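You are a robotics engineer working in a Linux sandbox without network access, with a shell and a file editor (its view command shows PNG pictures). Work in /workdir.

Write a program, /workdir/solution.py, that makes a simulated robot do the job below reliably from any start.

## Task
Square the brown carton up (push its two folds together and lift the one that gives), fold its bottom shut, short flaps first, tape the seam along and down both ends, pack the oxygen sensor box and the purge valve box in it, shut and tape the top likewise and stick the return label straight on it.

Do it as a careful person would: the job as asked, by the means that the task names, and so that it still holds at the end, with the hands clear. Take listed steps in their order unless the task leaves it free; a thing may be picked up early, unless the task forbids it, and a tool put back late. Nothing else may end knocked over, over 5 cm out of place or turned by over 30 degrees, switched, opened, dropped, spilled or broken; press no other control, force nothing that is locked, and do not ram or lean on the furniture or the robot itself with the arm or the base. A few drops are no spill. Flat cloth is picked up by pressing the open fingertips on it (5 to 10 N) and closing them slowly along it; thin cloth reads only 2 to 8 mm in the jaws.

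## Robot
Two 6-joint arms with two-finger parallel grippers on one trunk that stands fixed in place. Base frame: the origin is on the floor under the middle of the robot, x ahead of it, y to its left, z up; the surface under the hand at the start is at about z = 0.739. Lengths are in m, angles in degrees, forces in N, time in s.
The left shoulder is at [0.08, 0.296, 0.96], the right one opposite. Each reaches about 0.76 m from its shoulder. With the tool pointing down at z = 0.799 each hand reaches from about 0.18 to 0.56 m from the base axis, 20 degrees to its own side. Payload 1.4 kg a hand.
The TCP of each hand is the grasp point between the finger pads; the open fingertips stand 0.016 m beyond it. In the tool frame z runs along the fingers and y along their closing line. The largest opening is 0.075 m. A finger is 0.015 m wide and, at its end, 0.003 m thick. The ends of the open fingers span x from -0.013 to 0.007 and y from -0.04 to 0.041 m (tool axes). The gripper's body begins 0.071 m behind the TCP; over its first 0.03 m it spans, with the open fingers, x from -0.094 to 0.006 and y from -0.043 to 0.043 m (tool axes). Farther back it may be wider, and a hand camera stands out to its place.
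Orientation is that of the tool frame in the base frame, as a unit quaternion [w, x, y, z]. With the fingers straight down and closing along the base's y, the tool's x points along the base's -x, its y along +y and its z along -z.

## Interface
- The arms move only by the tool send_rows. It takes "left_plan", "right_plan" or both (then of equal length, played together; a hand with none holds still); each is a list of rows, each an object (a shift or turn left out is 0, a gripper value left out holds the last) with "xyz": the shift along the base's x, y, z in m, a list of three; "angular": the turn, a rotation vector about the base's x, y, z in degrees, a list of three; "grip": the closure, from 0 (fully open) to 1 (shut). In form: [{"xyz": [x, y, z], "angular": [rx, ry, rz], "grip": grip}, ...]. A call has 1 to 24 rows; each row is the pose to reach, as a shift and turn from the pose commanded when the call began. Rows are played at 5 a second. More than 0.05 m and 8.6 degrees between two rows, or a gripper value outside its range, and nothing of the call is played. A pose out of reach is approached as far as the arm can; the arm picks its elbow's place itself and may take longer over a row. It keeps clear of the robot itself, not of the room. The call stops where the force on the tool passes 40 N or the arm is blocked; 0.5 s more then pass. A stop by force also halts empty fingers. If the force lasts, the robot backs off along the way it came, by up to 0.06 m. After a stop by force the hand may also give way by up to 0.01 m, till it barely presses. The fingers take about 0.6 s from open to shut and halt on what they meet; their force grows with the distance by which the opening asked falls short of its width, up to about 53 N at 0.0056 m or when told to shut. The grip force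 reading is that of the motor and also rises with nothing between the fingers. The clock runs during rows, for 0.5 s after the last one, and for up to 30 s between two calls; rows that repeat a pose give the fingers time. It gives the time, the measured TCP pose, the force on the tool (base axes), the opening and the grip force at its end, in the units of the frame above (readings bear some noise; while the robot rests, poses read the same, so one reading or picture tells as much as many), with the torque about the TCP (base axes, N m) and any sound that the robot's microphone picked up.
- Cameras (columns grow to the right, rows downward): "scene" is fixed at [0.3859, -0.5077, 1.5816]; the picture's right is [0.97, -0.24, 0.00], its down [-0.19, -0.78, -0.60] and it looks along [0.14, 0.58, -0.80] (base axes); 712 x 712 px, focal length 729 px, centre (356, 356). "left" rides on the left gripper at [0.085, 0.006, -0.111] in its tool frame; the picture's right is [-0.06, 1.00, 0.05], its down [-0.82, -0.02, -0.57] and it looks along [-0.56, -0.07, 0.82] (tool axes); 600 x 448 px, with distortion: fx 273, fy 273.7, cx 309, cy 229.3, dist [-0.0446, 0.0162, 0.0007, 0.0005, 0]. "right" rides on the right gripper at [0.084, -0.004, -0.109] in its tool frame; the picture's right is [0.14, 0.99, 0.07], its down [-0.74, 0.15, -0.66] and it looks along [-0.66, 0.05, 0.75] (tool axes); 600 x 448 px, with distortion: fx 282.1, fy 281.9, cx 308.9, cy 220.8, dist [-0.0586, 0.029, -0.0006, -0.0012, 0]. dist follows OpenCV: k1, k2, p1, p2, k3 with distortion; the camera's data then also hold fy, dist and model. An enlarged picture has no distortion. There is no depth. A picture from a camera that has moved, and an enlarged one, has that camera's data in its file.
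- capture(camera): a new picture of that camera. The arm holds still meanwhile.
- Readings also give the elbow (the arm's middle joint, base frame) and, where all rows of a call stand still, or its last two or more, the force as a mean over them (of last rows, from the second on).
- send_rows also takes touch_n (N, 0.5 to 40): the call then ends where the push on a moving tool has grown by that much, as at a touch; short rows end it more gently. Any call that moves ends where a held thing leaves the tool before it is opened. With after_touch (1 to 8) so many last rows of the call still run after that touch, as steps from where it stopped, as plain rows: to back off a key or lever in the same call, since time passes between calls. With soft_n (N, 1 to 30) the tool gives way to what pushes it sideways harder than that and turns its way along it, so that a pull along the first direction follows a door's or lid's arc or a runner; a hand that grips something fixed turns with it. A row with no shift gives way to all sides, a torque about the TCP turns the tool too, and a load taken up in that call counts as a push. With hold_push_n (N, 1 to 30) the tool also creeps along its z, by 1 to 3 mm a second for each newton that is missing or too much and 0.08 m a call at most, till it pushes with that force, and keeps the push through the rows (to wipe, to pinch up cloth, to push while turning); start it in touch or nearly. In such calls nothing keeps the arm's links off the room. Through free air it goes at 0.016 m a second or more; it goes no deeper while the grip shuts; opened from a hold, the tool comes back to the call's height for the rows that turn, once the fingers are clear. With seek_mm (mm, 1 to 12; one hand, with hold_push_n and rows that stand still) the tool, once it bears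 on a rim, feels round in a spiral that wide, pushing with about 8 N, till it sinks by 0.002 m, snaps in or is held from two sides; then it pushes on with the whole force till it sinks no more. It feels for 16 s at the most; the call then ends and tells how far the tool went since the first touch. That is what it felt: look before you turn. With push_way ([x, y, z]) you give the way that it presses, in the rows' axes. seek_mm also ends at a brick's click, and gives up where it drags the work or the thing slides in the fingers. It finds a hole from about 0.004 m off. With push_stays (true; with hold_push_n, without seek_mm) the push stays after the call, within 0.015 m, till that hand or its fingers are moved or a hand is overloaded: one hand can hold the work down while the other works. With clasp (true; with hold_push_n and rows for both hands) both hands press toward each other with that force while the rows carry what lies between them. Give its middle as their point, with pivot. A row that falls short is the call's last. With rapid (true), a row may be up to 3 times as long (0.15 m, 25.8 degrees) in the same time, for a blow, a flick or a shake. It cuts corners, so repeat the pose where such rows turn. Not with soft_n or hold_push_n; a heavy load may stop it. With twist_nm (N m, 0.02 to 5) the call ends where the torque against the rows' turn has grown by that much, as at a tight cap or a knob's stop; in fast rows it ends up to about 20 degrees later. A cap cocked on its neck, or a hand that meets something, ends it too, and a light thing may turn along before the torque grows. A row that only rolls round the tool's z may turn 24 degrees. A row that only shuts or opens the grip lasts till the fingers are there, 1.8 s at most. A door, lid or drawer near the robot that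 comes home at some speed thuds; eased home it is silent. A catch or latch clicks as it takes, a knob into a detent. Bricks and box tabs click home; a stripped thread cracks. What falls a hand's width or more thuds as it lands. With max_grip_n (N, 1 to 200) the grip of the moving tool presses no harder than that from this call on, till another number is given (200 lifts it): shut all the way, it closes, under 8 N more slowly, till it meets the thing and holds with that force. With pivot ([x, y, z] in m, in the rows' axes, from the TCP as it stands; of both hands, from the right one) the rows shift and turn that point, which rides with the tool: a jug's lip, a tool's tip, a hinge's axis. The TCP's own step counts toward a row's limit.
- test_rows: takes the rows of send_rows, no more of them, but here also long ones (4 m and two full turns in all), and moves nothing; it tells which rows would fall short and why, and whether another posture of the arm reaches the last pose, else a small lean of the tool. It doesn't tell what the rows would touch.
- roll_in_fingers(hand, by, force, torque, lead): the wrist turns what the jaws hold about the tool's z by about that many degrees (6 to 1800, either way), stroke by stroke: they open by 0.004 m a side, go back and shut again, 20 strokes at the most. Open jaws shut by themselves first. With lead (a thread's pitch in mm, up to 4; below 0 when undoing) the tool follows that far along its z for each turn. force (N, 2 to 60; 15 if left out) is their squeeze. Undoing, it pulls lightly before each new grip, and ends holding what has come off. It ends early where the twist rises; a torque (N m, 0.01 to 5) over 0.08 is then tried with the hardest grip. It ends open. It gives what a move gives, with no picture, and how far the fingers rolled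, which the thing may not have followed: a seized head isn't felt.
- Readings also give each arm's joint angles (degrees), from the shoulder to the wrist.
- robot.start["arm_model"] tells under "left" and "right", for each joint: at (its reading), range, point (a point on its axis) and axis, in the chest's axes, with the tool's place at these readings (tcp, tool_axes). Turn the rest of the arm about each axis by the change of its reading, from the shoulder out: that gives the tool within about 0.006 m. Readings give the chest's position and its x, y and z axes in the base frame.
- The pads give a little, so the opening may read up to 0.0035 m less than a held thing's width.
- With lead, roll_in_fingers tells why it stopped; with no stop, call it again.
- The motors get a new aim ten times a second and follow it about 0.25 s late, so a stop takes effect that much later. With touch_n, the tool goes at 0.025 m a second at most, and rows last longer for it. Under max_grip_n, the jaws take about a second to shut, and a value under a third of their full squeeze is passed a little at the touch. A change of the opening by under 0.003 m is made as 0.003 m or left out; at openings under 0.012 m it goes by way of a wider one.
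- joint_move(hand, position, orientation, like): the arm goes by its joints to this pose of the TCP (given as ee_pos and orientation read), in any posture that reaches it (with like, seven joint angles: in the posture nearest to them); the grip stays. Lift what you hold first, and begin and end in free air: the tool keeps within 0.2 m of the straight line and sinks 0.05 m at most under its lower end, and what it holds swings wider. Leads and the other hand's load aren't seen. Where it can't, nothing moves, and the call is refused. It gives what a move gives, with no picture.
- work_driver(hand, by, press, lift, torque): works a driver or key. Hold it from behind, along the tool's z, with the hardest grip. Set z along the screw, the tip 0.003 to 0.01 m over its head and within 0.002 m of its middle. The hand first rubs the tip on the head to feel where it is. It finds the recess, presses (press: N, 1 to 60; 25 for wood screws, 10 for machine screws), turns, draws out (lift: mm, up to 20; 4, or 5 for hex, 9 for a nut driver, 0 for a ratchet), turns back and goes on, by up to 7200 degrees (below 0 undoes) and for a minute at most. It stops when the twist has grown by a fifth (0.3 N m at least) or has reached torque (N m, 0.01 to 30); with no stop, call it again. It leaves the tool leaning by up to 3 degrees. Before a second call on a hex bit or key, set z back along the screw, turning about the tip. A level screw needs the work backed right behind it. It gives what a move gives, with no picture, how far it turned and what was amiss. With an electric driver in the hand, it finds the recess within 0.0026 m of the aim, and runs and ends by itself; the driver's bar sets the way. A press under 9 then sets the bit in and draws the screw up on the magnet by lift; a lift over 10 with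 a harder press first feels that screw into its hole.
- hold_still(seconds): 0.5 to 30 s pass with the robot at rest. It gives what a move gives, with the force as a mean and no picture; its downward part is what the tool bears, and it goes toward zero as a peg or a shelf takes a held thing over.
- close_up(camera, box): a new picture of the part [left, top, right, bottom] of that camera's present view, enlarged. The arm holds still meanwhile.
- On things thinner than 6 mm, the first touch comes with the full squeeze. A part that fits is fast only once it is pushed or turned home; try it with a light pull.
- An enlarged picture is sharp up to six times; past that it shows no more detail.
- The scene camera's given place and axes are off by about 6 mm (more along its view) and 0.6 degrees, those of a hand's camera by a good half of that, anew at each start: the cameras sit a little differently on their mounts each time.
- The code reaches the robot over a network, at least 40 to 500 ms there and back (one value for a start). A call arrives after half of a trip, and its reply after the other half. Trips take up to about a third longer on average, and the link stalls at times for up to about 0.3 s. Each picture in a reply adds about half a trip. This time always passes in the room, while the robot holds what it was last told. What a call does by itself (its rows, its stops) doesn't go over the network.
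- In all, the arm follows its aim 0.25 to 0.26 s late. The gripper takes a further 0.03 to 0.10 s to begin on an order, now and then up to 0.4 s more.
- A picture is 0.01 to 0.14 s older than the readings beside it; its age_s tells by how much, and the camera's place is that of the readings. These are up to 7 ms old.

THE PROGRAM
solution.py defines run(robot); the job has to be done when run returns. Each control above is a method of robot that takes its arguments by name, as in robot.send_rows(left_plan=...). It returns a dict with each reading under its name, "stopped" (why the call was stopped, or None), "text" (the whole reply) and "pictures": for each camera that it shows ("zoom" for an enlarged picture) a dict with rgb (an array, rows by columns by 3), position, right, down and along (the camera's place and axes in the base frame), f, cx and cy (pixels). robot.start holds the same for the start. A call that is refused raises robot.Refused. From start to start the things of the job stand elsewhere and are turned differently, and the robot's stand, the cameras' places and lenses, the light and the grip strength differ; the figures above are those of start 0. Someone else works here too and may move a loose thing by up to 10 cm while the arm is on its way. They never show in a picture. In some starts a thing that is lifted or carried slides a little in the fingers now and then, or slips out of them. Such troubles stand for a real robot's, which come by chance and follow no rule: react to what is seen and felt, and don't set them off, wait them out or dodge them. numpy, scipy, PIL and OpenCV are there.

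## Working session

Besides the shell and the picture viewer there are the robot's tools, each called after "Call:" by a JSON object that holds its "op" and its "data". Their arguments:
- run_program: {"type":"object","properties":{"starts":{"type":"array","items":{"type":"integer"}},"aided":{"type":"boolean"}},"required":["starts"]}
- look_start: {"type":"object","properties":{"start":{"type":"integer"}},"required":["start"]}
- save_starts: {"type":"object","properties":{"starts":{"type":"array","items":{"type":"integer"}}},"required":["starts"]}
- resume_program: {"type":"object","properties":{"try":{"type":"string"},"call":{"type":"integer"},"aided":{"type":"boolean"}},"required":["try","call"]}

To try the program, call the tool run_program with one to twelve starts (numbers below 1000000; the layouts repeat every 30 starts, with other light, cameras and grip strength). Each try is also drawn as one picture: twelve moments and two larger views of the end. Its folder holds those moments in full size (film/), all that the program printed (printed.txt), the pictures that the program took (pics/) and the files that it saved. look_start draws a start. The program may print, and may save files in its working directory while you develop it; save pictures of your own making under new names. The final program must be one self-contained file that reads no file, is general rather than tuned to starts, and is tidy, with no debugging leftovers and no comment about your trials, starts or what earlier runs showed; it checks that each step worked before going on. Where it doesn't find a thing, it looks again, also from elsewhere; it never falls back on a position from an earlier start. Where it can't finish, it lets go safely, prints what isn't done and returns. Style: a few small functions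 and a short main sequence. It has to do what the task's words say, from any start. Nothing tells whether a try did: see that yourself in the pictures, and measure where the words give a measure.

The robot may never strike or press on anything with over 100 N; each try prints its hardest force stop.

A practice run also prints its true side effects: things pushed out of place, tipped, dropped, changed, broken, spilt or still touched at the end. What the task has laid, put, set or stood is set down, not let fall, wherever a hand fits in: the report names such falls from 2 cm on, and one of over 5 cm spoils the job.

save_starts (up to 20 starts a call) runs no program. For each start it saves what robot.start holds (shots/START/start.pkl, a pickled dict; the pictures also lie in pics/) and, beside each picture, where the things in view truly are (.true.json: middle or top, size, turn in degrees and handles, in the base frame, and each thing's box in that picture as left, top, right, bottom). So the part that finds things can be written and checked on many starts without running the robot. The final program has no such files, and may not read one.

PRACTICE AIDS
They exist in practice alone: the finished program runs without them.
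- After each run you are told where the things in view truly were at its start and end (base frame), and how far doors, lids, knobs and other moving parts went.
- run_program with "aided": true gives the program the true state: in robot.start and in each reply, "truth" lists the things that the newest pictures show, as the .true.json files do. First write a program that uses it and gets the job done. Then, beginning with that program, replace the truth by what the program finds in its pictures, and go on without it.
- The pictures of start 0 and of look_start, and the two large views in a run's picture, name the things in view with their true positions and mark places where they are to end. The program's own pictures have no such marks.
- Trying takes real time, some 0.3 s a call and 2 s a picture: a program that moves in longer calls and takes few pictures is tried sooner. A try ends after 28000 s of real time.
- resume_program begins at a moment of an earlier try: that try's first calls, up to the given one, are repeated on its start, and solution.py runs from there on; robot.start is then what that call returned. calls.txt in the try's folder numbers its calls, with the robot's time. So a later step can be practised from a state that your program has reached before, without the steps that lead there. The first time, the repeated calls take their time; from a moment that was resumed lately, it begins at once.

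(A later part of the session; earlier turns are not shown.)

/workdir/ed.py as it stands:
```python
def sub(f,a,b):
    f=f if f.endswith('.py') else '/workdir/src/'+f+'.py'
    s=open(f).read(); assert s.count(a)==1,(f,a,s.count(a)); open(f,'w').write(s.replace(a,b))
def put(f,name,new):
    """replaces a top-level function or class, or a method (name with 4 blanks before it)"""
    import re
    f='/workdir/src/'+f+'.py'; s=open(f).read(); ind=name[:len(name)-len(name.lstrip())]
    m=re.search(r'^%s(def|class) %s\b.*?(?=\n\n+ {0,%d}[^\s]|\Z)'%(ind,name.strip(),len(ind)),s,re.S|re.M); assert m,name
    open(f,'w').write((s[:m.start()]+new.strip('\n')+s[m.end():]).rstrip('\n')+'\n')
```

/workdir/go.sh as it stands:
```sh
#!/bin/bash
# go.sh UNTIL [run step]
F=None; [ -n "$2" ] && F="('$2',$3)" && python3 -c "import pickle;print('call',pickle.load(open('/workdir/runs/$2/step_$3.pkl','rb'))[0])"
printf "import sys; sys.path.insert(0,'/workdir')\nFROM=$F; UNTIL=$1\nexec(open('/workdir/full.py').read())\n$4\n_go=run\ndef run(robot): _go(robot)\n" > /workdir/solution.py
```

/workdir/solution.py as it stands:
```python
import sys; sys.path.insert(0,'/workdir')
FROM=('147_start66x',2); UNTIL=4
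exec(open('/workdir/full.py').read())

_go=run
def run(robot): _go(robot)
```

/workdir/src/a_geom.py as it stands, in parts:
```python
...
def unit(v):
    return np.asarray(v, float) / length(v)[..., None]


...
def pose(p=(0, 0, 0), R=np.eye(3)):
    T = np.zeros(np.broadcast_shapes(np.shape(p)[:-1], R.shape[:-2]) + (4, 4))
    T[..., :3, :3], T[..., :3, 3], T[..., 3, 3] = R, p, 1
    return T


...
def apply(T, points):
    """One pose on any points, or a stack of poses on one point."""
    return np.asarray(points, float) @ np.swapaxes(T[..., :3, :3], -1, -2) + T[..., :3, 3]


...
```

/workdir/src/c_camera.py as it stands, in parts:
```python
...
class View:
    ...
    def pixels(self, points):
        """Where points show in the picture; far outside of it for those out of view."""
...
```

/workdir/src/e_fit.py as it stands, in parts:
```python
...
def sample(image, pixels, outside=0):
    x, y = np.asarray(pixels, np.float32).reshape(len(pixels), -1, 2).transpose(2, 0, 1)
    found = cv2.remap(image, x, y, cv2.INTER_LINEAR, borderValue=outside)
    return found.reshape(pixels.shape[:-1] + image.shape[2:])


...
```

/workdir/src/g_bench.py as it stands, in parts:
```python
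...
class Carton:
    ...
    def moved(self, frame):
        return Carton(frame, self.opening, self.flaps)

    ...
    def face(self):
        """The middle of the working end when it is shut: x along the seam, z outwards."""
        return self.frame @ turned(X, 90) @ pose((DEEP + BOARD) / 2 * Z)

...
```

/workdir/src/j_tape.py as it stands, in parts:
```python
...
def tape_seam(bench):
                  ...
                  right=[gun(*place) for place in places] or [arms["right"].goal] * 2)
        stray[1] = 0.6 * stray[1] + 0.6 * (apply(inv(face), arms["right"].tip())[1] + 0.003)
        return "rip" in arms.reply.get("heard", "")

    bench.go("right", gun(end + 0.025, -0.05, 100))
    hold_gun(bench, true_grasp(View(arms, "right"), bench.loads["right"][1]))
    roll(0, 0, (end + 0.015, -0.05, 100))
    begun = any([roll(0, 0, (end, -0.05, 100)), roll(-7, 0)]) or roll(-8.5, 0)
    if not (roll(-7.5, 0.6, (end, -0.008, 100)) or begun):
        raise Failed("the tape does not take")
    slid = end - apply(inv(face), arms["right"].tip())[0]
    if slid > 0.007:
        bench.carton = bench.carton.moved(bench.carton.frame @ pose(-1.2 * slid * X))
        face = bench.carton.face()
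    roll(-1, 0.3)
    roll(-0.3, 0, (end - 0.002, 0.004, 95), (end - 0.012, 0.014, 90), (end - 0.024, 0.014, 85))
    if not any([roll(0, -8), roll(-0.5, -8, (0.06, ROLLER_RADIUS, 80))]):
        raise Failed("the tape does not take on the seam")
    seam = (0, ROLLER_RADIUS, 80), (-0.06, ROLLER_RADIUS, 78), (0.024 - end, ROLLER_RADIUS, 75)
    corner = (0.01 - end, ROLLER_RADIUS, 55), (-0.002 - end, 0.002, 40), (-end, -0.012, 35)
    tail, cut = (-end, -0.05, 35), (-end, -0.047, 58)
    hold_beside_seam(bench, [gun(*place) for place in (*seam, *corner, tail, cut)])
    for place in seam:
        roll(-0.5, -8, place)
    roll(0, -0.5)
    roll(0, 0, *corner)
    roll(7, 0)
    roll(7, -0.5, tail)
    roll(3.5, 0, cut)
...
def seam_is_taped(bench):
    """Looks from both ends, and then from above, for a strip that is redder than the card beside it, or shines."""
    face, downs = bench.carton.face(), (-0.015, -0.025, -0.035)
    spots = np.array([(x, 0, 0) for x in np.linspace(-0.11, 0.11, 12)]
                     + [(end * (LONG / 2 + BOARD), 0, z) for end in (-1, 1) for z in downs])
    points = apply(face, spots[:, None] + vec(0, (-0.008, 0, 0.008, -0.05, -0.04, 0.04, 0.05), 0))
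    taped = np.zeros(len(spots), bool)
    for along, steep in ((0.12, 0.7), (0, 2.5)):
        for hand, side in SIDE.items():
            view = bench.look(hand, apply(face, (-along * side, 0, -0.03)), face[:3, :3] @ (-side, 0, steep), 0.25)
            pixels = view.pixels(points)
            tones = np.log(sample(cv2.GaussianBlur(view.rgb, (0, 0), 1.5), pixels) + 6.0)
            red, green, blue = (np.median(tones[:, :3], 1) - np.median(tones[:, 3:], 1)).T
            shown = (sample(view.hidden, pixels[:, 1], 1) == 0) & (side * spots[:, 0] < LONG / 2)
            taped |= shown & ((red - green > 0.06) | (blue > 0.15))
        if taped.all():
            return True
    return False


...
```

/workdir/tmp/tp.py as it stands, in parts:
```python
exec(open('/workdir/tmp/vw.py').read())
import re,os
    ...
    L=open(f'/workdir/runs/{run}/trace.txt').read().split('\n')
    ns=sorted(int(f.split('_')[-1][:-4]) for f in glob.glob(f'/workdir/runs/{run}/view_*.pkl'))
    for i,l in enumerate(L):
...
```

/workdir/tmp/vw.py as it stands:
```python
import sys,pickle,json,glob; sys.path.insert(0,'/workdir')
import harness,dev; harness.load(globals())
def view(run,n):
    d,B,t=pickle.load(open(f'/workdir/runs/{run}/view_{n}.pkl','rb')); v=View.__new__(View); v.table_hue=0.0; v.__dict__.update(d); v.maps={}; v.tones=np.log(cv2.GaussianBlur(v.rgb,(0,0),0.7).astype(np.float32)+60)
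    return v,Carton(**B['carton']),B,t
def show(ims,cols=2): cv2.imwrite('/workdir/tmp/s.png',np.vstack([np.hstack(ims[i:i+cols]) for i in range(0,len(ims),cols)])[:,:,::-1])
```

```bash
cd /workdir && python3 - <<'E'
from ed import *
sub('j_tape','''    taped = np.zeros(len(spots), bool)
''','''    normals, taped = np.array([Z] * 12 + [-X] * 3 + [X] * 3), np.zeros(len(spots), bool)
''')
sub('j_tape','''            shown = (sample(view.hidden, pixels[:, 1], 1) == 0) & (side * spots[:, 0] < LONG / 2)
''','''            facing = np.sum(unit(apply(inv(face), view.frame[:3, 3]) - spots) * normals, 1) > 0.25
            shown = facing & (sample(view.hidden, pixels[:, 1], 1) == 0)
''')
sub('j_tape','''(end, -0.008, 100)) or begun''','''(end, -0.017, 100)) or begun''')
sub('j_tape','''    slid = end - apply(inv(face), arms["right"].tip())[0]
    if slid > 0.007:
        bench.carton = bench.carton.moved(bench.carton.frame @ pose(-1.2 * slid * X))
''','''    along, _, up = apply(inv(face), arms["right"].tip())
    if along < end - 0.007 and up < -0.008:
        bench.carton = bench.carton.moved(bench.carton.frame @ pose(1.2 * (along - end) * X))
''')
sub('j_tape','''(-end, -0.012, 35)
''','''(-end, -0.02, 35)
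''')
E
./go.sh 6 147_start68 5;./go.sh 6 147_start79 5; ./go.sh 6 147_start78 5
```

```text
call 163
call 159
call 153
```

```bash
cd /workdir && ./go.sh 13 && cat solution.py
```

```text
import sys; sys.path.insert(0,'/workdir')
FROM=None; UNTIL=13
exec(open('/workdir/full.py').read())

_go=run
def run(robot): _go(robot)
```

Call:
{"op": "run_program", "data": {"starts": [66,68,78,79,74,77,90,91,92], "aided": true}}

```text
start 66: the program ran to its end; ended at 1334 s after 587 calls; force stops 0; side effects: none; picture: runs/149_start66/film.png
truly, at the start (base frame, m): brown carton middle [0.445, -0.18, 0.737], turned -89.0 degrees; oxygen sensor box middle [0.47, 0.035, 0.752], turned 164.0 degrees; brown carton inside top [0.401, -0.181, 0.823], turned -89.0 degrees; purge valve box middle [0.451, 0.14, 0.755], turned 26.0 degrees; return label middle [0.641, 0.036, 0.81], turned -82.0 degrees; brown carton left bottom flap middle [0.355, -0.147, 0.744], turned to 0.0 degrees (shut 90.0, open 0.0); brown carton front bottom flap middle [0.352, -0.182, 0.737], turned to 0.0 degrees (shut 90.0, open 0.0); brown carton left wall middle [0.444, -0.145, 0.744], turned to 2.0 degrees (shut 90.0, open 0.0); brown carton back bottom flap middle [0.356, -0.352, 0.746], turned to 0.0 degrees (shut 90.0, open 0.0); brown carton right bottom flap middle [0.361, -0.387, 0.74], turned to -0.0 degrees (shut 90.0, open 0.0); brown carton back wall middle [0.45, -0.35, 0.746], turned to 178.0 degrees (shut 90.0, open 0.0); brown carton left top flap middle [0.534, -0.143, 0.744], turned to 0.0 degrees (shut 90.0, open 0.0); brown carton right wall middle [0.451, -0.385, 0.74], turned to 2.0 degrees (shut 90.0, open 0.0); brown carton front top flap middle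 [0.539, -0.178, 0.737], turned to 0.0 degrees (shut 90.0, open 0.0); label feeder middle [0.667, 0.04, 0.772], turned -82.0 degrees; brown carton back top flap middle [0.543, -0.347, 0.746], turned to 0.0 degrees (shut 90.0, open 0.0)
truly, at the end (base frame, m): brown carton middle [0.482, -0.036, 0.787], turned -56.0 degrees; return label middle [0.453, -0.064, 0.84], turned -145.0 degrees; brown carton right top flap middle [0.454, -0.153, 0.832], turned to 92.7 degrees (shut 90.0, open 0.0); brown carton back top flap middle [0.377, -0.113, 0.838], turned to 90.2 degrees (shut 90.0, open 0.0); brown carton back wall middle [0.341, -0.137, 0.787], turned to 92.0 degrees (shut 90.0, open 0.0); brown carton right wall middle [0.48, -0.188, 0.787], turned to 88.0 degrees (shut 90.0, open 0.0); red tape gun middle [0.468, -0.586, 0.764], turned -43.0 degrees; brown carton front top flap middle [0.446, -0.06, 0.838], turned to 90.4 degrees (shut 90.0, open 0.0); brown carton left top flap middle [0.369, -0.02, 0.83], turned to 95.3 degrees (shut 90.0, open 0.0)
truly, parts that move: brown carton left bottom flap turns from 90 (shut) to 0 (open) degrees: 0 at the start, 0 to 159.3 on the way, 91.2 at the end; brown carton front bottom flap turns from 90 (shut) to 0 (open) degrees: 0 at the start, -0.9 to 90.4 on the way, 90 at the end; brown carton left wall turns from 90 (shut) to 0 (open) degrees: 2 at the start, 2 to 135 on the way, 88 at the end; brown carton back bottom flap turns from 90 (shut) to 0 (open) degrees: 0 at the start, -4.4 to 90.4 on the way, 90 at the end; brown carton right bottom flap turns from 90 (shut) to 0 (open) degrees: -0 at the start, -0 to 156.9 on the way, 89.8 at the end; brown carton back wall turns from 90 (shut) to 0 (open) degrees: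 178 at the start, 45 to 178 on the way, 92 at the end; brown carton left top flap turns from 90 (shut) to 0 (open) degrees: 0 at the start, 0 to 159.1 on the way, 95.3 at the end; brown carton right wall turns from 90 (shut) to 0 (open) degrees: 2 at the start, 2 to 135 on the way, 88 at the end
calls 587 1612 s real

start 68: the program ran to its end; ended at 1373 s after 605 calls; force stops 0; side effects: none; picture: runs/149_start68/film.png
truly, at the start (base frame, m): brown carton middle [0.373, -0.16, 0.745], turned -93.0 degrees; oxygen sensor box middle [0.559, 0.071, 0.762], turned 167.0 degrees; brown carton inside top [0.329, -0.158, 0.831], turned -93.0 degrees; purge valve box middle [0.414, 0.102, 0.765], turned -1.0 degrees; return label middle [0.573, -0.036, 0.818], turned -115.0 degrees; brown carton front bottom flap middle [0.28, -0.155, 0.745], turned to 0.0 degrees (shut 90.0, open 0.0); brown carton left bottom flap middle [0.285, -0.12, 0.752], turned to 0.0 degrees (shut 90.0, open 0.0); brown carton left wall middle [0.375, -0.125, 0.752], turned to 2.0 degrees (shut 90.0, open 0.0); brown carton back bottom flap middle [0.271, -0.325, 0.754], turned to 0.0 degrees (shut 90.0, open 0.0); brown carton back wall middle [0.364, -0.33, 0.754], turned to 178.0 degrees (shut 90.0, open 0.0); brown carton front top flap middle [0.467, -0.165, 0.745], turned to 0.0 degrees (shut 90.0, open 0.0); brown carton left top flap middle [0.465, -0.13, 0.752], turned to 0.0 degrees (shut 90.0, open 0.0); brown carton back top flap middle [0.458, -0.335, 0.754], turned to 0.0 degrees (shut 90.0, open 0.0); label feeder middle [0.597, -0.047, 0.78], turned -115.0 degrees
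truly, at the end (base frame, m): brown carton middle [0.469, -0.057, 0.795], turned -58.0 degrees; return label middle [0.437, -0.084, 0.848], turned -148.0 degrees; brown carton right top flap middle [0.437, -0.172, 0.84], turned to 92.2 degrees (shut 90.0, open 0.0); brown carton back top flap middle [0.361, -0.13, 0.846], turned to 90.2 degrees (shut 90.0, open 0.0); brown carton back wall middle [0.324, -0.153, 0.795], turned to 91.9 degrees (shut 90.0, open 0.0); brown carton right wall middle [0.46, -0.208, 0.795], turned to 88.1 degrees (shut 90.0, open 0.0); red tape gun middle [0.426, -0.656, 0.772], turned 40.0 degrees; brown carton front top flap middle [0.432, -0.08, 0.846], turned to 90.4 degrees (shut 90.0, open 0.0); brown carton left top flap middle [0.356, -0.037, 0.839], turned to 93.5 degrees (shut 90.0, open 0.0)
truly, parts that move: brown carton front bottom flap turns from 90 (shut) to 0 (open) degrees: 0 at the start, -1.2 to 90.5 on the way, 90 at the end; brown carton left bottom flap turns from 90 (shut) to 0 (open) degrees: 0 at the start, -0.5 to 162.4 on the way, 92.8 at the end; brown carton left wall turns from 90 (shut) to 0 (open) degrees: 2 at the start, 2 to 135 on the way, 88.1 at the end; brown carton back bottom flap turns from 90 (shut) to 0 (open) degrees: 0 at the start, -3.9 to 90.4 on the way, 90 at the end; brown carton back wall turns from 90 (shut) to 0 (open) degrees: 178 at the start, 45 to 178 on the way, 91.9 at the end; brown carton front top flap turns from 90 (shut) to 0 (open) degrees: 0 at the start, -49.8 to 90.4 on the way, 90.4 at the end; brown carton left top flap turns from 90 (shut) to 0 (open) degrees: 0 at the start, -0.2 to 155.9 on the way, 93.5 at the end; brown carton back top flap turns from 90 (shut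) to 0 (open) degrees: 0 at the start, -51.7 to 90.4 on the way, 90.2 at the end
calls 605 1671 s real

start 78: the program ran to its end; ended at 1550 s after 655 calls; force stops 0; side effects: none; picture: runs/149_start78/film.png
truly, at the start (base frame, m): brown carton middle [0.405, -0.146, 0.739], turned -97.0 degrees; oxygen sensor box middle [0.511, 0.16, 0.754], turned -89.0 degrees; brown carton inside top [0.361, -0.141, 0.826], turned -97.0 degrees; purge valve box middle [0.424, 0.205, 0.757], turned -94.0 degrees; return label middle [0.633, 0.066, 0.812], turned -65.0 degrees; brown carton front bottom flap middle [0.312, -0.135, 0.739], turned to 0.0 degrees (shut 90.0, open 0.0); brown carton left bottom flap middle [0.32, -0.1, 0.746], turned to 0.0 degrees (shut 90.0, open 0.0); brown carton left wall middle [0.409, -0.111, 0.746], turned to 2.0 degrees (shut 90.0, open 0.0); brown carton back bottom flap middle [0.292, -0.303, 0.749], turned to 0.0 degrees (shut 90.0, open 0.0); brown carton back wall middle [0.385, -0.315, 0.749], turned to 178.0 degrees (shut 90.0, open 0.0); brown carton left top flap middle [0.499, -0.122, 0.746], turned to 0.0 degrees (shut 90.0, open 0.0); brown carton front top flap middle [0.498, -0.157, 0.739], turned to 0.0 degrees (shut 90.0, open 0.0); brown carton right bottom flap middle [0.291, -0.339, 0.742], turned to -0.0 degrees (shut 90.0, open 0.0); brown carton right wall middle [0.38, -0.35, 0.742], turned to 2.0 degrees (shut 90.0, open 0.0); brown carton back top flap middle [0.478, -0.326, 0.749], turned to 0.0 degrees (shut 90.0, open 0.0); brown carton right top flap middle [0.47, -0.36, 0.742], turned to -0.0 degrees (shut 90.0, open 0.0)
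truly, at the end (base frame, m): brown carton middle [0.476, -0.049, 0.789], turned -58.0 degrees; return label middle [0.434, -0.07, 0.842], turned -149.0 degrees; brown carton right top flap middle [0.444, -0.164, 0.832], turned to 95.8 degrees (shut 90.0, open 0.0); brown carton back top flap middle [0.368, -0.122, 0.84], turned to 90.3 degrees (shut 90.0, open 0.0); brown carton back wall middle [0.332, -0.144, 0.79], turned to 91.9 degrees (shut 90.0, open 0.0); brown carton right wall middle [0.468, -0.2, 0.79], turned to 88.1 degrees (shut 90.0, open 0.0); red tape gun middle [0.489, -0.558, 0.766], turned 30.0 degrees; brown carton front top flap middle [0.44, -0.071, 0.84], turned to 90.4 degrees (shut 90.0, open 0.0); brown carton left top flap middle [0.364, -0.029, 0.833], turned to 94.9 degrees (shut 90.0, open 0.0)
truly, parts that move: brown carton front bottom flap turns from 90 (shut) to 0 (open) degrees: 0 at the start, -2.7 to 90.4 on the way, 90 at the end; brown carton left bottom flap turns from 90 (shut) to 0 (open) degrees: 0 at the start, 0 to 157.9 on the way, 90.6 at the end; brown carton left wall turns from 90 (shut) to 0 (open) degrees: 2 at the start, 2 to 135 on the way, 88.1 at the end; brown carton back bottom flap turns from 90 (shut) to 0 (open) degrees: 0 at the start, -4.3 to 90.4 on the way, 90 at the end; brown carton back wall turns from 90 (shut) to 0 (open) degrees: 178 at the start, 45 to 178 on the way, 91.9 at the end; brown carton left top flap turns from 90 (shut) to 0 (open) degrees: 0 at the start, 0 to 157.9 on the way, 94.9 at the end; brown carton front top flap turns from 90 (shut) to 0 (open) degrees: 0 at the start, -50.3 to 90.4 on the way, 90.4 at the end; brown carton right bottom flap turns from 90 (shut) to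 0 (open) degrees: -0 at the start, -2.6 to 157.8 on the way, 90.3 at the end
2[73] Trouble: the carton did not stay open
2[103] Trouble: the finger is not on the flap
calls 655 1808 s real

start 79: the program ran to its end; ended at 1361 s after 594 calls; force stops 0; side effects: none; picture: runs/149_start79/film.png
truly, at the start (base frame, m): brown carton middle [0.497, -0.099, 0.738], turned -108.0 degrees; oxygen sensor box middle [0.369, 0.163, 0.753], turned -83.0 degrees; brown carton inside top [0.455, -0.084, 0.825], turned -108.0 degrees; purge valve box middle [0.498, 0.159, 0.756], turned -30.0 degrees; return label middle [0.617, 0.115, 0.812], turned -90.0 degrees; brown carton back bottom flap middle [0.354, -0.23, 0.748], turned to 0.0 degrees (shut 90.0, open 0.0); brown carton right bottom flap middle [0.347, -0.265, 0.741], turned to -0.0 degrees (shut 90.0, open 0.0); brown carton back wall middle [0.443, -0.26, 0.748], turned to 178.0 degrees (shut 90.0, open 0.0); brown carton front bottom flap middle [0.408, -0.069, 0.738], turned to 0.0 degrees (shut 90.0, open 0.0); brown carton right wall middle [0.432, -0.293, 0.741], turned to 2.0 degrees (shut 90.0, open 0.0); brown carton left bottom flap middle [0.423, -0.037, 0.745], turned to 0.0 degrees (shut 90.0, open 0.0); brown carton left wall middle [0.508, -0.065, 0.745], turned to 2.0 degrees (shut 90.0, open 0.0); brown carton back top flap middle [0.532, -0.29, 0.748], turned to 0.0 degrees (shut 90.0, open 0.0); brown carton right top flap middle [0.518, -0.322, 0.741], turned to -0.0 degrees (shut 90.0, open 0.0); brown carton front top flap middle [0.586, -0.128, 0.738], turned to 0.0 degrees (shut 90.0, open 0.0); brown carton left top flap middle [0.594, -0.094, 0.745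], turned to 0.0 degrees (shut 90.0, open 0.0)
truly, at the end (base frame, m): brown carton middle [0.485, -0.036, 0.789], turned -56.0 degrees; return label middle [0.452, -0.066, 0.841], turned -146.0 degrees; brown carton right top flap middle [0.457, -0.153, 0.833], turned to 93.5 degrees (shut 90.0, open 0.0); brown carton back top flap middle [0.38, -0.114, 0.839], turned to 90.2 degrees (shut 90.0, open 0.0); brown carton back wall middle [0.344, -0.138, 0.789], turned to 92.2 degrees (shut 90.0, open 0.0); brown carton right wall middle [0.482, -0.189, 0.789], turned to 87.8 degrees (shut 90.0, open 0.0); red tape gun middle [0.532, -0.544, 0.765], turned 21.0 degrees; brown carton front top flap middle [0.449, -0.06, 0.839], turned to 90.4 degrees (shut 90.0, open 0.0); brown carton left top flap middle [0.372, -0.021, 0.832], turned to 95.2 degrees (shut 90.0, open 0.0)
truly, parts that move: brown carton back bottom flap turns from 90 (shut) to 0 (open) degrees: 0 at the start, -4.5 to 90.4 on the way, 90 at the end; brown carton right bottom flap turns from 90 (shut) to 0 (open) degrees: -0 at the start, -0 to 155.1 on the way, 89.7 at the end; brown carton back wall turns from 90 (shut) to 0 (open) degrees: 178 at the start, 45 to 178 on the way, 92.2 at the end; brown carton front bottom flap turns from 90 (shut) to 0 (open) degrees: 0 at the start, -4.2 to 90.4 on the way, 90 at the end; brown carton right wall turns from 90 (shut) to 0 (open) degrees: 2 at the start, 2 to 135 on the way, 87.8 at the end; brown carton left bottom flap turns from 90 (shut) to 0 (open) degrees: 0 at the start, -0.1 to 160.8 on the way, 91.8 at the end; brown carton left wall turns from 90 (shut) to 0 (open) degrees: 2 at the start, 2 to 135 on the way, 87.8 at the end; brown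 carton back top flap turns from 90 (shut) to 0 (open) degrees: 0 at the start, -50.2 to 90.4 on the way, 90.2 at the end
calls 594 1666 s real

start 74: the program ran to its end; ended at 1322 s after 595 calls; force stops 0; side effects: none; picture: runs/149_start74/film.png
truly, at the start (base frame, m): brown carton middle [0.369, -0.229, 0.737], turned -82.0 degrees; oxygen sensor box middle [0.351, -0.006, 0.754], turned -41.0 degrees; brown carton inside top [0.324, -0.235, 0.824], turned -82.0 degrees; purge valve box middle [0.347, 0.118, 0.758], turned -25.0 degrees; return label middle [0.475, 0.109, 0.81], turned -82.0 degrees; brown carton left bottom flap middle [0.275, -0.206, 0.744], turned to 0.0 degrees (shut 90.0, open 0.0); brown carton front bottom flap middle [0.276, -0.241, 0.737], turned to 0.0 degrees (shut 90.0, open 0.0); brown carton left wall middle [0.364, -0.194, 0.744], turned to 2.0 degrees (shut 90.0, open 0.0); brown carton back bottom flap middle [0.298, -0.41, 0.747], turned to 0.0 degrees (shut 90.0, open 0.0); brown carton back wall middle [0.391, -0.397, 0.747], turned to 178.0 degrees (shut 90.0, open 0.0); brown carton left top flap middle [0.453, -0.182, 0.744], turned to 0.0 degrees (shut 90.0, open 0.0); brown carton front top flap middle [0.462, -0.216, 0.737], turned to 0.0 degrees (shut 90.0, open 0.0); brown carton back top flap middle [0.484, -0.384, 0.747], turned to 0.0 degrees (shut 90.0, open 0.0); label feeder middle [0.501, 0.113, 0.773], turned -82.0 degrees; red tape gun middle [0.444, -0.632, 0.764], turned 54.0 degrees
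truly, at the end (base frame, m): brown carton middle [0.479, -0.058, 0.787], turned -58.0 degrees; return label middle [0.442, -0.086, 0.84], turned -148.0 degrees; brown carton right top flap middle [0.447, -0.173, 0.83], turned to 95.6 degrees (shut 90.0, open 0.0); brown carton back top flap middle [0.371, -0.131, 0.838], turned to 90.3 degrees (shut 90.0, open 0.0); brown carton right wall middle [0.471, -0.209, 0.788], turned to 88.1 degrees (shut 90.0, open 0.0); brown carton back wall middle [0.334, -0.153, 0.788], turned to 91.9 degrees (shut 90.0, open 0.0); red tape gun middle [0.451, -0.629, 0.764], turned 53.0 degrees; brown carton front top flap middle [0.443, -0.08, 0.838], turned to 90.4 degrees (shut 90.0, open 0.0); brown carton left top flap middle [0.367, -0.038, 0.83], turned to 95.9 degrees (shut 90.0, open 0.0); label feeder middle [0.501, 0.113, 0.773], turned -82.0 degrees
truly, parts that move: brown carton left bottom flap turns from 90 (shut) to 0 (open) degrees: 0 at the start, 0 to 164.3 on the way, 93.7 at the end; brown carton front bottom flap turns from 90 (shut) to 0 (open) degrees: 0 at the start, -2.9 to 90.5 on the way, 90 at the end; brown carton left wall turns from 90 (shut) to 0 (open) degrees: 2 at the start, 2 to 135 on the way, 88.1 at the end; brown carton back bottom flap turns from 90 (shut) to 0 (open) degrees: 0 at the start, -5 to 90.4 on the way, 90 at the end; brown carton back wall turns from 90 (shut) to 0 (open) degrees: 178 at the start, 45 to 178 on the way, 91.9 at the end; brown carton left top flap turns from 90 (shut) to 0 (open) degrees: 0 at the start, 0 to 160 on the way, 95.9 at the end; brown carton front top flap turns from 90 (shut) to 0 (open) degrees: 0 at the start, -50.9 to 90.5 on the way, 90.4 at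 the end; brown carton back top flap turns from 90 (shut) to 0 (open) degrees: 0 at the start, -50.6 to 90.4 on the way, 90.3 at the end
calls 595 1626 s real

start 77: the program ran to its end; ended at 1566 s after 602 calls; force stops 0; side effects: none; picture: runs/149_start77/film.png
truly, at the start (base frame, m): brown carton middle [0.479, -0.043, 0.752], turned -67.0 degrees; oxygen sensor box middle [0.46, 0.179, 0.767], turned -119.0 degrees; brown carton inside top [0.438, -0.061, 0.838], turned -67.0 degrees; purge valve box middle [0.343, 0.233, 0.77], turned -115.0 degrees; return label middle [0.583, 0.19, 0.825], turned -91.0 degrees; brown carton left bottom flap middle [0.382, -0.046, 0.759], turned to 0.0 degrees (shut 90.0, open 0.0); brown carton front bottom flap middle [0.392, -0.08, 0.752], turned to 0.0 degrees (shut 90.0, open 0.0); brown carton left wall middle [0.465, -0.011, 0.759], turned to 2.0 degrees (shut 90.0, open 0.0); label feeder middle [0.609, 0.189, 0.787], turned -91.0 degrees; brown carton back bottom flap middle [0.458, -0.236, 0.761], turned to 0.0 degrees (shut 90.0, open 0.0); brown carton left top flap middle [0.548, 0.024, 0.759], turned to 0.0 degrees (shut 90.0, open 0.0); brown carton back wall middle [0.544, -0.2, 0.761], turned to 178.0 degrees (shut 90.0, open 0.0); brown carton front top flap middle [0.565, -0.007, 0.752], turned to 0.0 degrees (shut 90.0, open 0.0); brown carton back top flap middle [0.631, -0.164, 0.761], turned to 0.0 degrees (shut 90.0, open 0.0)
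truly, at the end (base frame, m): brown carton middle [0.488, -0.037, 0.802], turned -56.0 degrees; return label middle [0.457, -0.065, 0.855], turned -146.0 degrees; brown carton right top flap middle [0.459, -0.153, 0.846], turned to 94.6 degrees (shut 90.0, open 0.0); brown carton back top flap middle [0.382, -0.113, 0.853], turned to 90.3 degrees (shut 90.0, open 0.0); brown carton back wall middle [0.346, -0.137, 0.802], turned to 91.9 degrees (shut 90.0, open 0.0); brown carton right wall middle [0.484, -0.188, 0.802], turned to 88.1 degrees (shut 90.0, open 0.0); brown carton front top flap middle [0.452, -0.06, 0.853], turned to 90.4 degrees (shut 90.0, open 0.0); brown carton left top flap middle [0.374, -0.02, 0.846], turned to 94.0 degrees (shut 90.0, open 0.0); red tape gun middle [0.621, -0.481, 0.779], turned 32.0 degrees; label feeder middle [0.609, 0.189, 0.787], turned -91.0 degrees; brown carton left wall middle [0.349, 0.015, 0.802], turned to 88.1 degrees (shut 90.0, open 0.0)
truly, parts that move: brown carton left bottom flap turns from 90 (shut) to 0 (open) degrees: 0 at the start, -0.7 to 156.1 on the way, 89.7 at the end; brown carton front bottom flap turns from 90 (shut) to 0 (open) degrees: 0 at the start, -3.1 to 90.4 on the way, 90 at the end; brown carton left wall turns from 90 (shut) to 0 (open) degrees: 2 at the start, 2 to 135 on the way, 88.1 at the end; brown carton back bottom flap turns from 90 (shut) to 0 (open) degrees: 0 at the start, -4.4 to 90.4 on the way, 90 at the end; brown carton left top flap turns from 90 (shut) to 0 (open) degrees: 0 at the start, -0.7 to 156.5 on the way, 94 at the end; brown carton back wall turns from 90 (shut) to 0 (open) degrees: 178 at the start, 45 to 178 on the way, 91.9 at the end; brown carton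 front top flap turns from 90 (shut) to 0 (open) degrees: 0 at the start, -51.2 to 90.4 on the way, 90.4 at the end; brown carton back top flap turns from 90 (shut) to 0 (open) degrees: 0 at the start, -50.9 to 90.4 on the way, 90.3 at the end
calls 602 1879 s real

start 90: the program ran to its end; ended at 1493 s after 579 calls; force stops 0; side effects: none; picture: runs/149_start90/film.png
truly, at the start (base frame, m): brown carton middle [0.465, -0.003, 0.741], turned -92.0 degrees; oxygen sensor box middle [0.473, 0.309, 0.757], turned 55.0 degrees; brown carton inside top [0.42, -0.001, 0.827], turned -92.0 degrees; purge valve box middle [0.351, 0.18, 0.76], turned -25.0 degrees; return label middle [0.58, 0.249, 0.814], turned -88.0 degrees; brown carton front bottom flap middle [0.371, 0.001, 0.741], turned to 0.0 degrees (shut 90.0, open 0.0); brown carton back bottom flap middle [0.364, -0.168, 0.751], turned to 0.0 degrees (shut 90.0, open 0.0); brown carton left bottom flap middle [0.376, 0.036, 0.748], turned to 0.0 degrees (shut 90.0, open 0.0); brown carton right bottom flap middle [0.366, -0.204, 0.744], turned to -0.0 degrees (shut 90.0, open 0.0); brown carton back wall middle [0.458, -0.172, 0.751], turned to 178.0 degrees (shut 90.0, open 0.0); brown carton left wall middle [0.466, 0.033, 0.748], turned to 2.0 degrees (shut 90.0, open 0.0); brown carton right wall middle [0.456, -0.208, 0.744], turned to 2.0 degrees (shut 90.0, open 0.0); label feeder middle [0.606, 0.25, 0.776], turned -88.0 degrees; brown carton front top flap middle [0.558, -0.006, 0.741], turned to 0.0 degrees (shut 90.0, open 0.0); brown carton left top flap middle [0.556, 0.029, 0.748], turned to 0.0 degrees (shut 90.0, open 0.0); brown carton back top flap middle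 [0.551, -0.176, 0.751], turned to 0.0 degrees (shut 90.0, open 0.0)
truly, at the end (base frame, m): brown carton middle [0.479, -0.043, 0.791], turned -56.0 degrees; return label middle [0.445, -0.072, 0.844], turned -146.0 degrees; brown carton right top flap middle [0.451, -0.159, 0.837], turned to 91.3 degrees (shut 90.0, open 0.0); brown carton back top flap middle [0.374, -0.12, 0.842], turned to 90.2 degrees (shut 90.0, open 0.0); brown carton back wall middle [0.338, -0.144, 0.791], turned to 91.9 degrees (shut 90.0, open 0.0); brown carton right wall middle [0.476, -0.194, 0.791], turned to 88.1 degrees (shut 90.0, open 0.0); red tape gun middle [0.523, -0.44, 0.768], turned 34.0 degrees; brown carton front top flap middle [0.443, -0.067, 0.842], turned to 90.4 degrees (shut 90.0, open 0.0); label feeder middle [0.606, 0.25, 0.776], turned -88.0 degrees; brown carton left top flap middle [0.366, -0.027, 0.835], turned to 94.4 degrees (shut 90.0, open 0.0)
truly, parts that move: brown carton front bottom flap turns from 90 (shut) to 0 (open) degrees: 0 at the start, -3.1 to 90.5 on the way, 90 at the end; brown carton back bottom flap turns from 90 (shut) to 0 (open) degrees: 0 at the start, -4.2 to 90.5 on the way, 90 at the end; brown carton left bottom flap turns from 90 (shut) to 0 (open) degrees: 0 at the start, -0.3 to 160.6 on the way, 92.3 at the end; brown carton right bottom flap turns from 90 (shut) to 0 (open) degrees: -0 at the start, -0 to 158.9 on the way, 91.4 at the end; brown carton back wall turns from 90 (shut) to 0 (open) degrees: 178 at the start, 45 to 178 on the way, 91.9 at the end; brown carton left wall turns from 90 (shut) to 0 (open) degrees: 2 at the start, 2 to 135 on the way, 88.1 at the end; brown carton right wall turns from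 90 (shut) to 0 (open) degrees: 2 at the start, 2 to 135 on the way, 88.1 at the end; brown carton front top flap turns from 90 (shut) to 0 (open) degrees: 0 at the start, -49.9 to 90.4 on the way, 90.4 at the end
calls 579 1769 s real

start 91: the program ran to its end; ended at 1457 s after 613 calls; force stops 0; side effects: none; picture: runs/149_start91/film.png
truly, at the start (base frame, m): brown carton middle [0.448, -0.203, 0.736], turned -108.0 degrees; oxygen sensor box middle [0.381, 0.157, 0.751], turned 94.0 degrees; brown carton inside top [0.406, -0.19, 0.822], turned -108.0 degrees; purge valve box middle [0.447, 0.035, 0.754], turned 77.0 degrees; return label middle [0.584, 0.048, 0.809], turned -129.0 degrees; brown carton back bottom flap middle [0.307, -0.337, 0.745], turned to 0.0 degrees (shut 90.0, open 0.0); brown carton front bottom flap middle [0.359, -0.175, 0.736], turned to 0.0 degrees (shut 90.0, open 0.0); brown carton left bottom flap middle [0.373, -0.143, 0.742], turned to 0.0 degrees (shut 90.0, open 0.0); brown carton back wall middle [0.397, -0.365, 0.745], turned to 178.0 degrees (shut 90.0, open 0.0); brown carton left wall middle [0.459, -0.17, 0.742], turned to 2.0 degrees (shut 90.0, open 0.0); brown carton back top flap middle [0.486, -0.394, 0.745], turned to 0.0 degrees (shut 90.0, open 0.0); brown carton front top flap middle [0.537, -0.232, 0.736], turned to 0.0 degrees (shut 90.0, open 0.0); brown carton left top flap middle [0.544, -0.197, 0.742], turned to 0.0 degrees (shut 90.0, open 0.0); red tape gun middle [0.388, -0.58, 0.763], turned 33.0 degrees; leaflet middle [0.689, -0.309, 0.866], turned -103.0 degrees
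truly, at the end (base frame, m): brown carton middle [0.497, -0.031, 0.786], turned -56.0 degrees; return label middle [0.466, -0.06, 0.839], turned -146.0 degrees; red tape gun middle [0.376, -0.588, 0.763], turned 34.0 degrees; brown carton right top flap middle [0.47, -0.149, 0.83], turned to 93.5 degrees (shut 90.0, open 0.0); brown carton back top flap middle [0.392, -0.11, 0.837], turned to 90.2 degrees (shut 90.0, open 0.0); brown carton back wall middle [0.357, -0.134, 0.786], turned to 92.2 degrees (shut 90.0, open 0.0); brown carton right wall middle [0.495, -0.184, 0.786], turned to 87.8 degrees (shut 90.0, open 0.0); brown carton front top flap middle [0.461, -0.056, 0.837], turned to 90.4 degrees (shut 90.0, open 0.0); leaflet middle [0.689, -0.309, 0.866], turned -103.0 degrees; brown carton left top flap middle [0.384, -0.017, 0.829], turned to 95.8 degrees (shut 90.0, open 0.0)
truly, parts that move: brown carton back bottom flap turns from 90 (shut) to 0 (open) degrees: 0 at the start, -3.7 to 90.4 on the way, 90 at the end; brown carton front bottom flap turns from 90 (shut) to 0 (open) degrees: 0 at the start, -3.3 to 90.5 on the way, 90 at the end; brown carton left bottom flap turns from 90 (shut) to 0 (open) degrees: 0 at the start, 0 to 164.8 on the way, 94.1 at the end; brown carton back wall turns from 90 (shut) to 0 (open) degrees: 178 at the start, 45 to 178 on the way, 92.2 at the end; brown carton left wall turns from 90 (shut) to 0 (open) degrees: 2 at the start, 2 to 135 on the way, 87.8 at the end; brown carton back top flap turns from 90 (shut) to 0 (open) degrees: 0 at the start, -51.1 to 90.4 on the way, 90.2 at the end; brown carton front top flap turns from 90 (shut) to 0 (open) degrees: 0 at the start, -49.4 to 90.4 on the way, 90.4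 at the end; brown carton left top flap turns from 90 (shut) to 0 (open) degrees: 0 at the start, -0.1 to 159.5 on the way, 95.8 at the end
2[87] Trouble: the finger is not on the flap
calls 613 1736 s real

start 92: the program ran to its end; ended at 1392 s after 606 calls; force stops 0; side effects: none; picture: runs/149_start92/film.png
truly, at the start (base frame, m): brown carton middle [0.426, -0.158, 0.732], turned -49.0 degrees; oxygen sensor box middle [0.313, 0.187, 0.749], turned -132.0 degrees; brown carton inside top [0.392, -0.187, 0.819], turned -49.0 degrees; purge valve box middle [0.474, 0.08, 0.752], turned 61.0 degrees; return label middle [0.586, 0.07, 0.806], turned -68.0 degrees; brown carton left bottom flap middle [0.335, -0.19, 0.739], turned to 0.0 degrees (shut 90.0, open 0.0); brown carton front bottom flap middle [0.355, -0.219, 0.732], turned to 0.0 degrees (shut 90.0, open 0.0); brown carton left wall middle [0.403, -0.131, 0.739], turned to 2.0 degrees (shut 90.0, open 0.0); brown carton left top flap middle [0.471, -0.072, 0.739], turned to 0.0 degrees (shut 90.0, open 0.0); brown carton front top flap middle [0.497, -0.096, 0.732], turned to 0.0 degrees (shut 90.0, open 0.0); label feeder middle [0.61, 0.08, 0.768], turned -68.0 degrees; brown carton back bottom flap middle [0.466, -0.348, 0.742], turned to 0.0 degrees (shut 90.0, open 0.0); brown carton back wall middle [0.537, -0.286, 0.742], turned to 178.0 degrees (shut 90.0, open 0.0); brown carton right bottom flap middle [0.491, -0.372, 0.735], turned to -0.0 degrees (shut 90.0, open 0.0); brown carton back top flap middle [0.608, -0.225, 0.742], turned to 0.0 degrees (shut 90.0, open 0.0)
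truly, at the end (base frame, m): brown carton middle [0.439, -0.065, 0.783], turned -57.0 degrees; return label middle [0.402, -0.093, 0.835], turned -147.0 degrees; brown carton right top flap middle [0.409, -0.182, 0.828], turned to 92.4 degrees (shut 90.0, open 0.0); brown carton back top flap middle [0.332, -0.141, 0.833], turned to 90.2 degrees (shut 90.0, open 0.0); brown carton right wall middle [0.433, -0.217, 0.783], turned to 87.8 degrees (shut 90.0, open 0.0); brown carton back wall middle [0.296, -0.164, 0.783], turned to 92.2 degrees (shut 90.0, open 0.0); brown carton front top flap middle [0.402, -0.088, 0.833], turned to 90.4 degrees (shut 90.0, open 0.0); red tape gun middle [0.461, -0.596, 0.759], turned 51.0 degrees; brown carton left top flap middle [0.326, -0.047, 0.825], turned to 96.1 degrees (shut 90.0, open 0.0)
truly, parts that move: brown carton left bottom flap turns from 90 (shut) to 0 (open) degrees: 0 at the start, -0.7 to 159.6 on the way, 90.3 at the end; brown carton front bottom flap turns from 90 (shut) to 0 (open) degrees: 0 at the start, -3.1 to 90.4 on the way, 90 at the end; brown carton left wall turns from 90 (shut) to 0 (open) degrees: 2 at the start, 2 to 135 on the way, 87.8 at the end; brown carton left top flap turns from 90 (shut) to 0 (open) degrees: 0 at the start, -0.4 to 160.4 on the way, 96.1 at the end; brown carton front top flap turns from 90 (shut) to 0 (open) degrees: 0 at the start, -50.7 to 90.4 on the way, 90.4 at the end; brown carton back bottom flap turns from 90 (shut) to 0 (open) degrees: 0 at the start, -4.4 to 90.4 on the way, 90 at the end; brown carton back wall turns from 90 (shut) to 0 (open) degrees: 178 at the start, 45 to 178 on the way, 92.2 at the end; brown carton right bottom flap turns from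 90 (shut) to 0 (open) degrees: -0 at the start, -0.1 to 156.3 on the way, 89.7 at the end
calls 606 1708 s real
```

```bash
cd /workdir && python3 tmp/tp.py runs/149_*; cat > tmp/rl.sh <<'E'
for r in "$@"; do grep -E "roll:18[0-9]<" $r/trace.txt | sed -E 's/^([0-9]+)\[([0-9]+)\].*tape_seam:([0-9]+) .*; (-?[0-9]+ -?[0-9]+ -?[0-9]+) F.*tilt [0-9]+ ?(.*)/\1 \3 \4 \5/' | awk -v r=$r '{if($2==191){printf "\n%s %s: ",substr(r,15),$1}; s=$6 $7 $8; gsub(/rip,?/,"r",s); gsub(/snap,?/,"S",s); if($2==193||$2==211||$2==212||$2==213) printf "[%s %s %s %s] ",$3,$4,$5,s; else printf "%s ",(s==""?".":s)}'; done; echo
E
bash tmp/rl.sh runs/149_*
```

```text
149_start66 5 264 ###############    0.84|hhhhhh######hhh### 0.61
149_start66 10 519 ###############    0.69|hhhhhhh#####hhh### 0.69
149_start68 5 272 ###########h###h   0.71|hh##########hh ### 0.50
149_start68 10 535 ###############    0.83|hh##########hhh### 0.68
149_start74 5 272 ###############    0.85|hhhhhhh#####hhh### 0.60
149_start74 10 523 ###############    0.82|############   ### 0.55
149_start77 5 271 ###############    0.88|hhhhhh######hhh### 0.65
149_start77 10 534 #########hhh###hhh 0.73|hhhh########hhh### 0.71
149_start78 5 325 ....###########    0.88|hhh#########hhh### 0.55|############       -0.03|############       -0.44
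149_start78 10 583 ###############    0.81|hhhhh#######hhh### 0.70
149_start79 5 258 #.#############    0.72|hhhhhhhh####hhh### 0.63|############       -0.06|##########hh   hhh 0.03
149_start79 10 525 ###############    0.81|############ hh### 0.69
149_start90 5 255 ###############    0.85|############   ### 0.45
149_start90 10 511 ###############    0.88|############   ### 0.67
149_start91 5 296 ########hhhh###hhh 0.75|hhh#########hhh### 0.52
149_start91 10 546 ###############    0.69|############   ### 0.61
149_start92 5 270 ###############    0.83|############   ### 0.60
149_start92 10 526 ###############    0.67|############   ### 0.61

66 5: . . r [0 1 -1 r] . . r r r r rr . . [3 -1 1 r] [3 -1 1 r] [-1 3 0 S] . . 
66 10: . . r [2 1 0 r] . . r r r r rr . . [2 0 0 r] [3 0 0 r] [-3 3 0 S] . . 
68 5: . . r [2 1 3 r] . . r r r r rr . . [2 0 2 r] [2 0 2 r] [-1 3 0 S] . . 
68 10: . . r [3 1 3 r] . . r r r r rr . . [3 0 3 r] [2 -1 2 r] [-2 3 -1 S] . . 
74 5: . . r [1 1 -1 r] . . r r r r rr . . [2 -4 2 r] [1 -5 2 r] [0 0 -1 S] . . 
74 10: . . r [1 1 1 r] . . r r r r rr . . [0 -1 -1 r] [0 -1 2 r] [-2 3 -2 SrS] . . 
77 5: . . r [2 -1 -2 r] . . r r r r rr . . [0 -5 1 r] [1 -3 3 r] [0 0 0 S] . . 
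77 10: . . r [3 -2 2 r] . . r r r r rr . . [1 -1 0 r] [-2 -1 1 r] [-2 3 -1 SrS] . . 
78 5: . . r [2 -1 -1 r] . . r r r r rr . r [5 0 3 ] [6 -1 3 r] [2 3 0 S] . . 
78 10: . . r [4 -1 3 r] . . r r r rr rr . . [4 1 3 r] [4 0 2 r] [-1 3 -2 S] . . 
79 5: . . r [-1 1 0 r] . . r r r r rr . . [2 -6 4 r] [2 -6 3 r] [-1 -2 -1 S] . . 
79 10: . r . [2 1 1 r] . . r r r r rr . . [1 -2 0 r] [1 -2 1 r] [-3 2 -2 S] . . 
90 5: . . r [0 1 3 r] . . r r r r rr . . [2 0 1 r] [3 0 2 r] [0 1 -1 S] . . 
90 10: . . r [3 1 1 r] . . r r r r rr . . [2 1 -1 r] [1 0 0 r] [-1 5 -2 S] . . 
91 5: . . r [-2 -1 -2 r] . . r r r r rr . . [0 -6 2 r] [1 -6 1 r] [0 0 -1 S] . . 
91 10: . . r [-1 1 -2 r] . . r r r r rr . . [-1 -3 -2 r] [2 -2 -1 r] [-1 2 -3 S] . . 
92 5: . . r [0 0 -1 r] . . r r r r rr . . [3 0 1 r] [3 -1 4 r] [-1 4 0 S] . . 
92 10: . . r [2 -2 2 r] . r . r r r rr . . [3 0 1 r] [1 -2 3 r] [-3 2 -2 S] . . 
```

```bash
cd /workdir && cat > tmp/corner.py <<'E'
exec(open('/workdir/tmp/vw.py').read())
import re
def unroll(v,face,end):
    # map: rows = path from top (inside 50mm) over the edge down 80 mm ; cols = across
    s=np.arange(-40,75,0.5)/1000; a=np.arange(-45,45,0.5)/1000
    S,A=np.meshgrid(s,a,indexing='ij'); e=LONG/2+BOARD
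    P=np.stack([end*(e+np.minimum(S,0)),A,-np.maximum(S,0)],-1)
    px=v.pixels(apply(face,P)).astype(np.float32)
    return cv2.remap(v.rgb,px[...,0],px[...,1],cv2.INTER_CUBIC)
ims=[]
for arg in sys.argv[1:]:
    run,n=arg.split(':'); n=int(n)
    ns=sorted(k for k in (int(f.split('_')[-1][:-4]) for f in glob.glob(f'/workdir/runs/{run}/view_*.pkl')) if k>n)[:2]
    for k,end in zip(ns,(-1,1)):
        v,c,B,t=view(run,k); im=unroll(v,c.face(),end).copy(); cv2.putText(im,f'{run[-2:]}:{k}',(2,12),0,0.4,(255,255,255)); ims.append(im)
show(ims,8)
E
python3 tmp/corner.py 149_start66:264 149_start68:535 149_start74:523 149_start77:534 149_start78:325 149_start78:583 149_start92:526 149_start79:258 147_start62:271 147_start62:577 147_start72:257 147_start75:534
```

```text
(no output)
```

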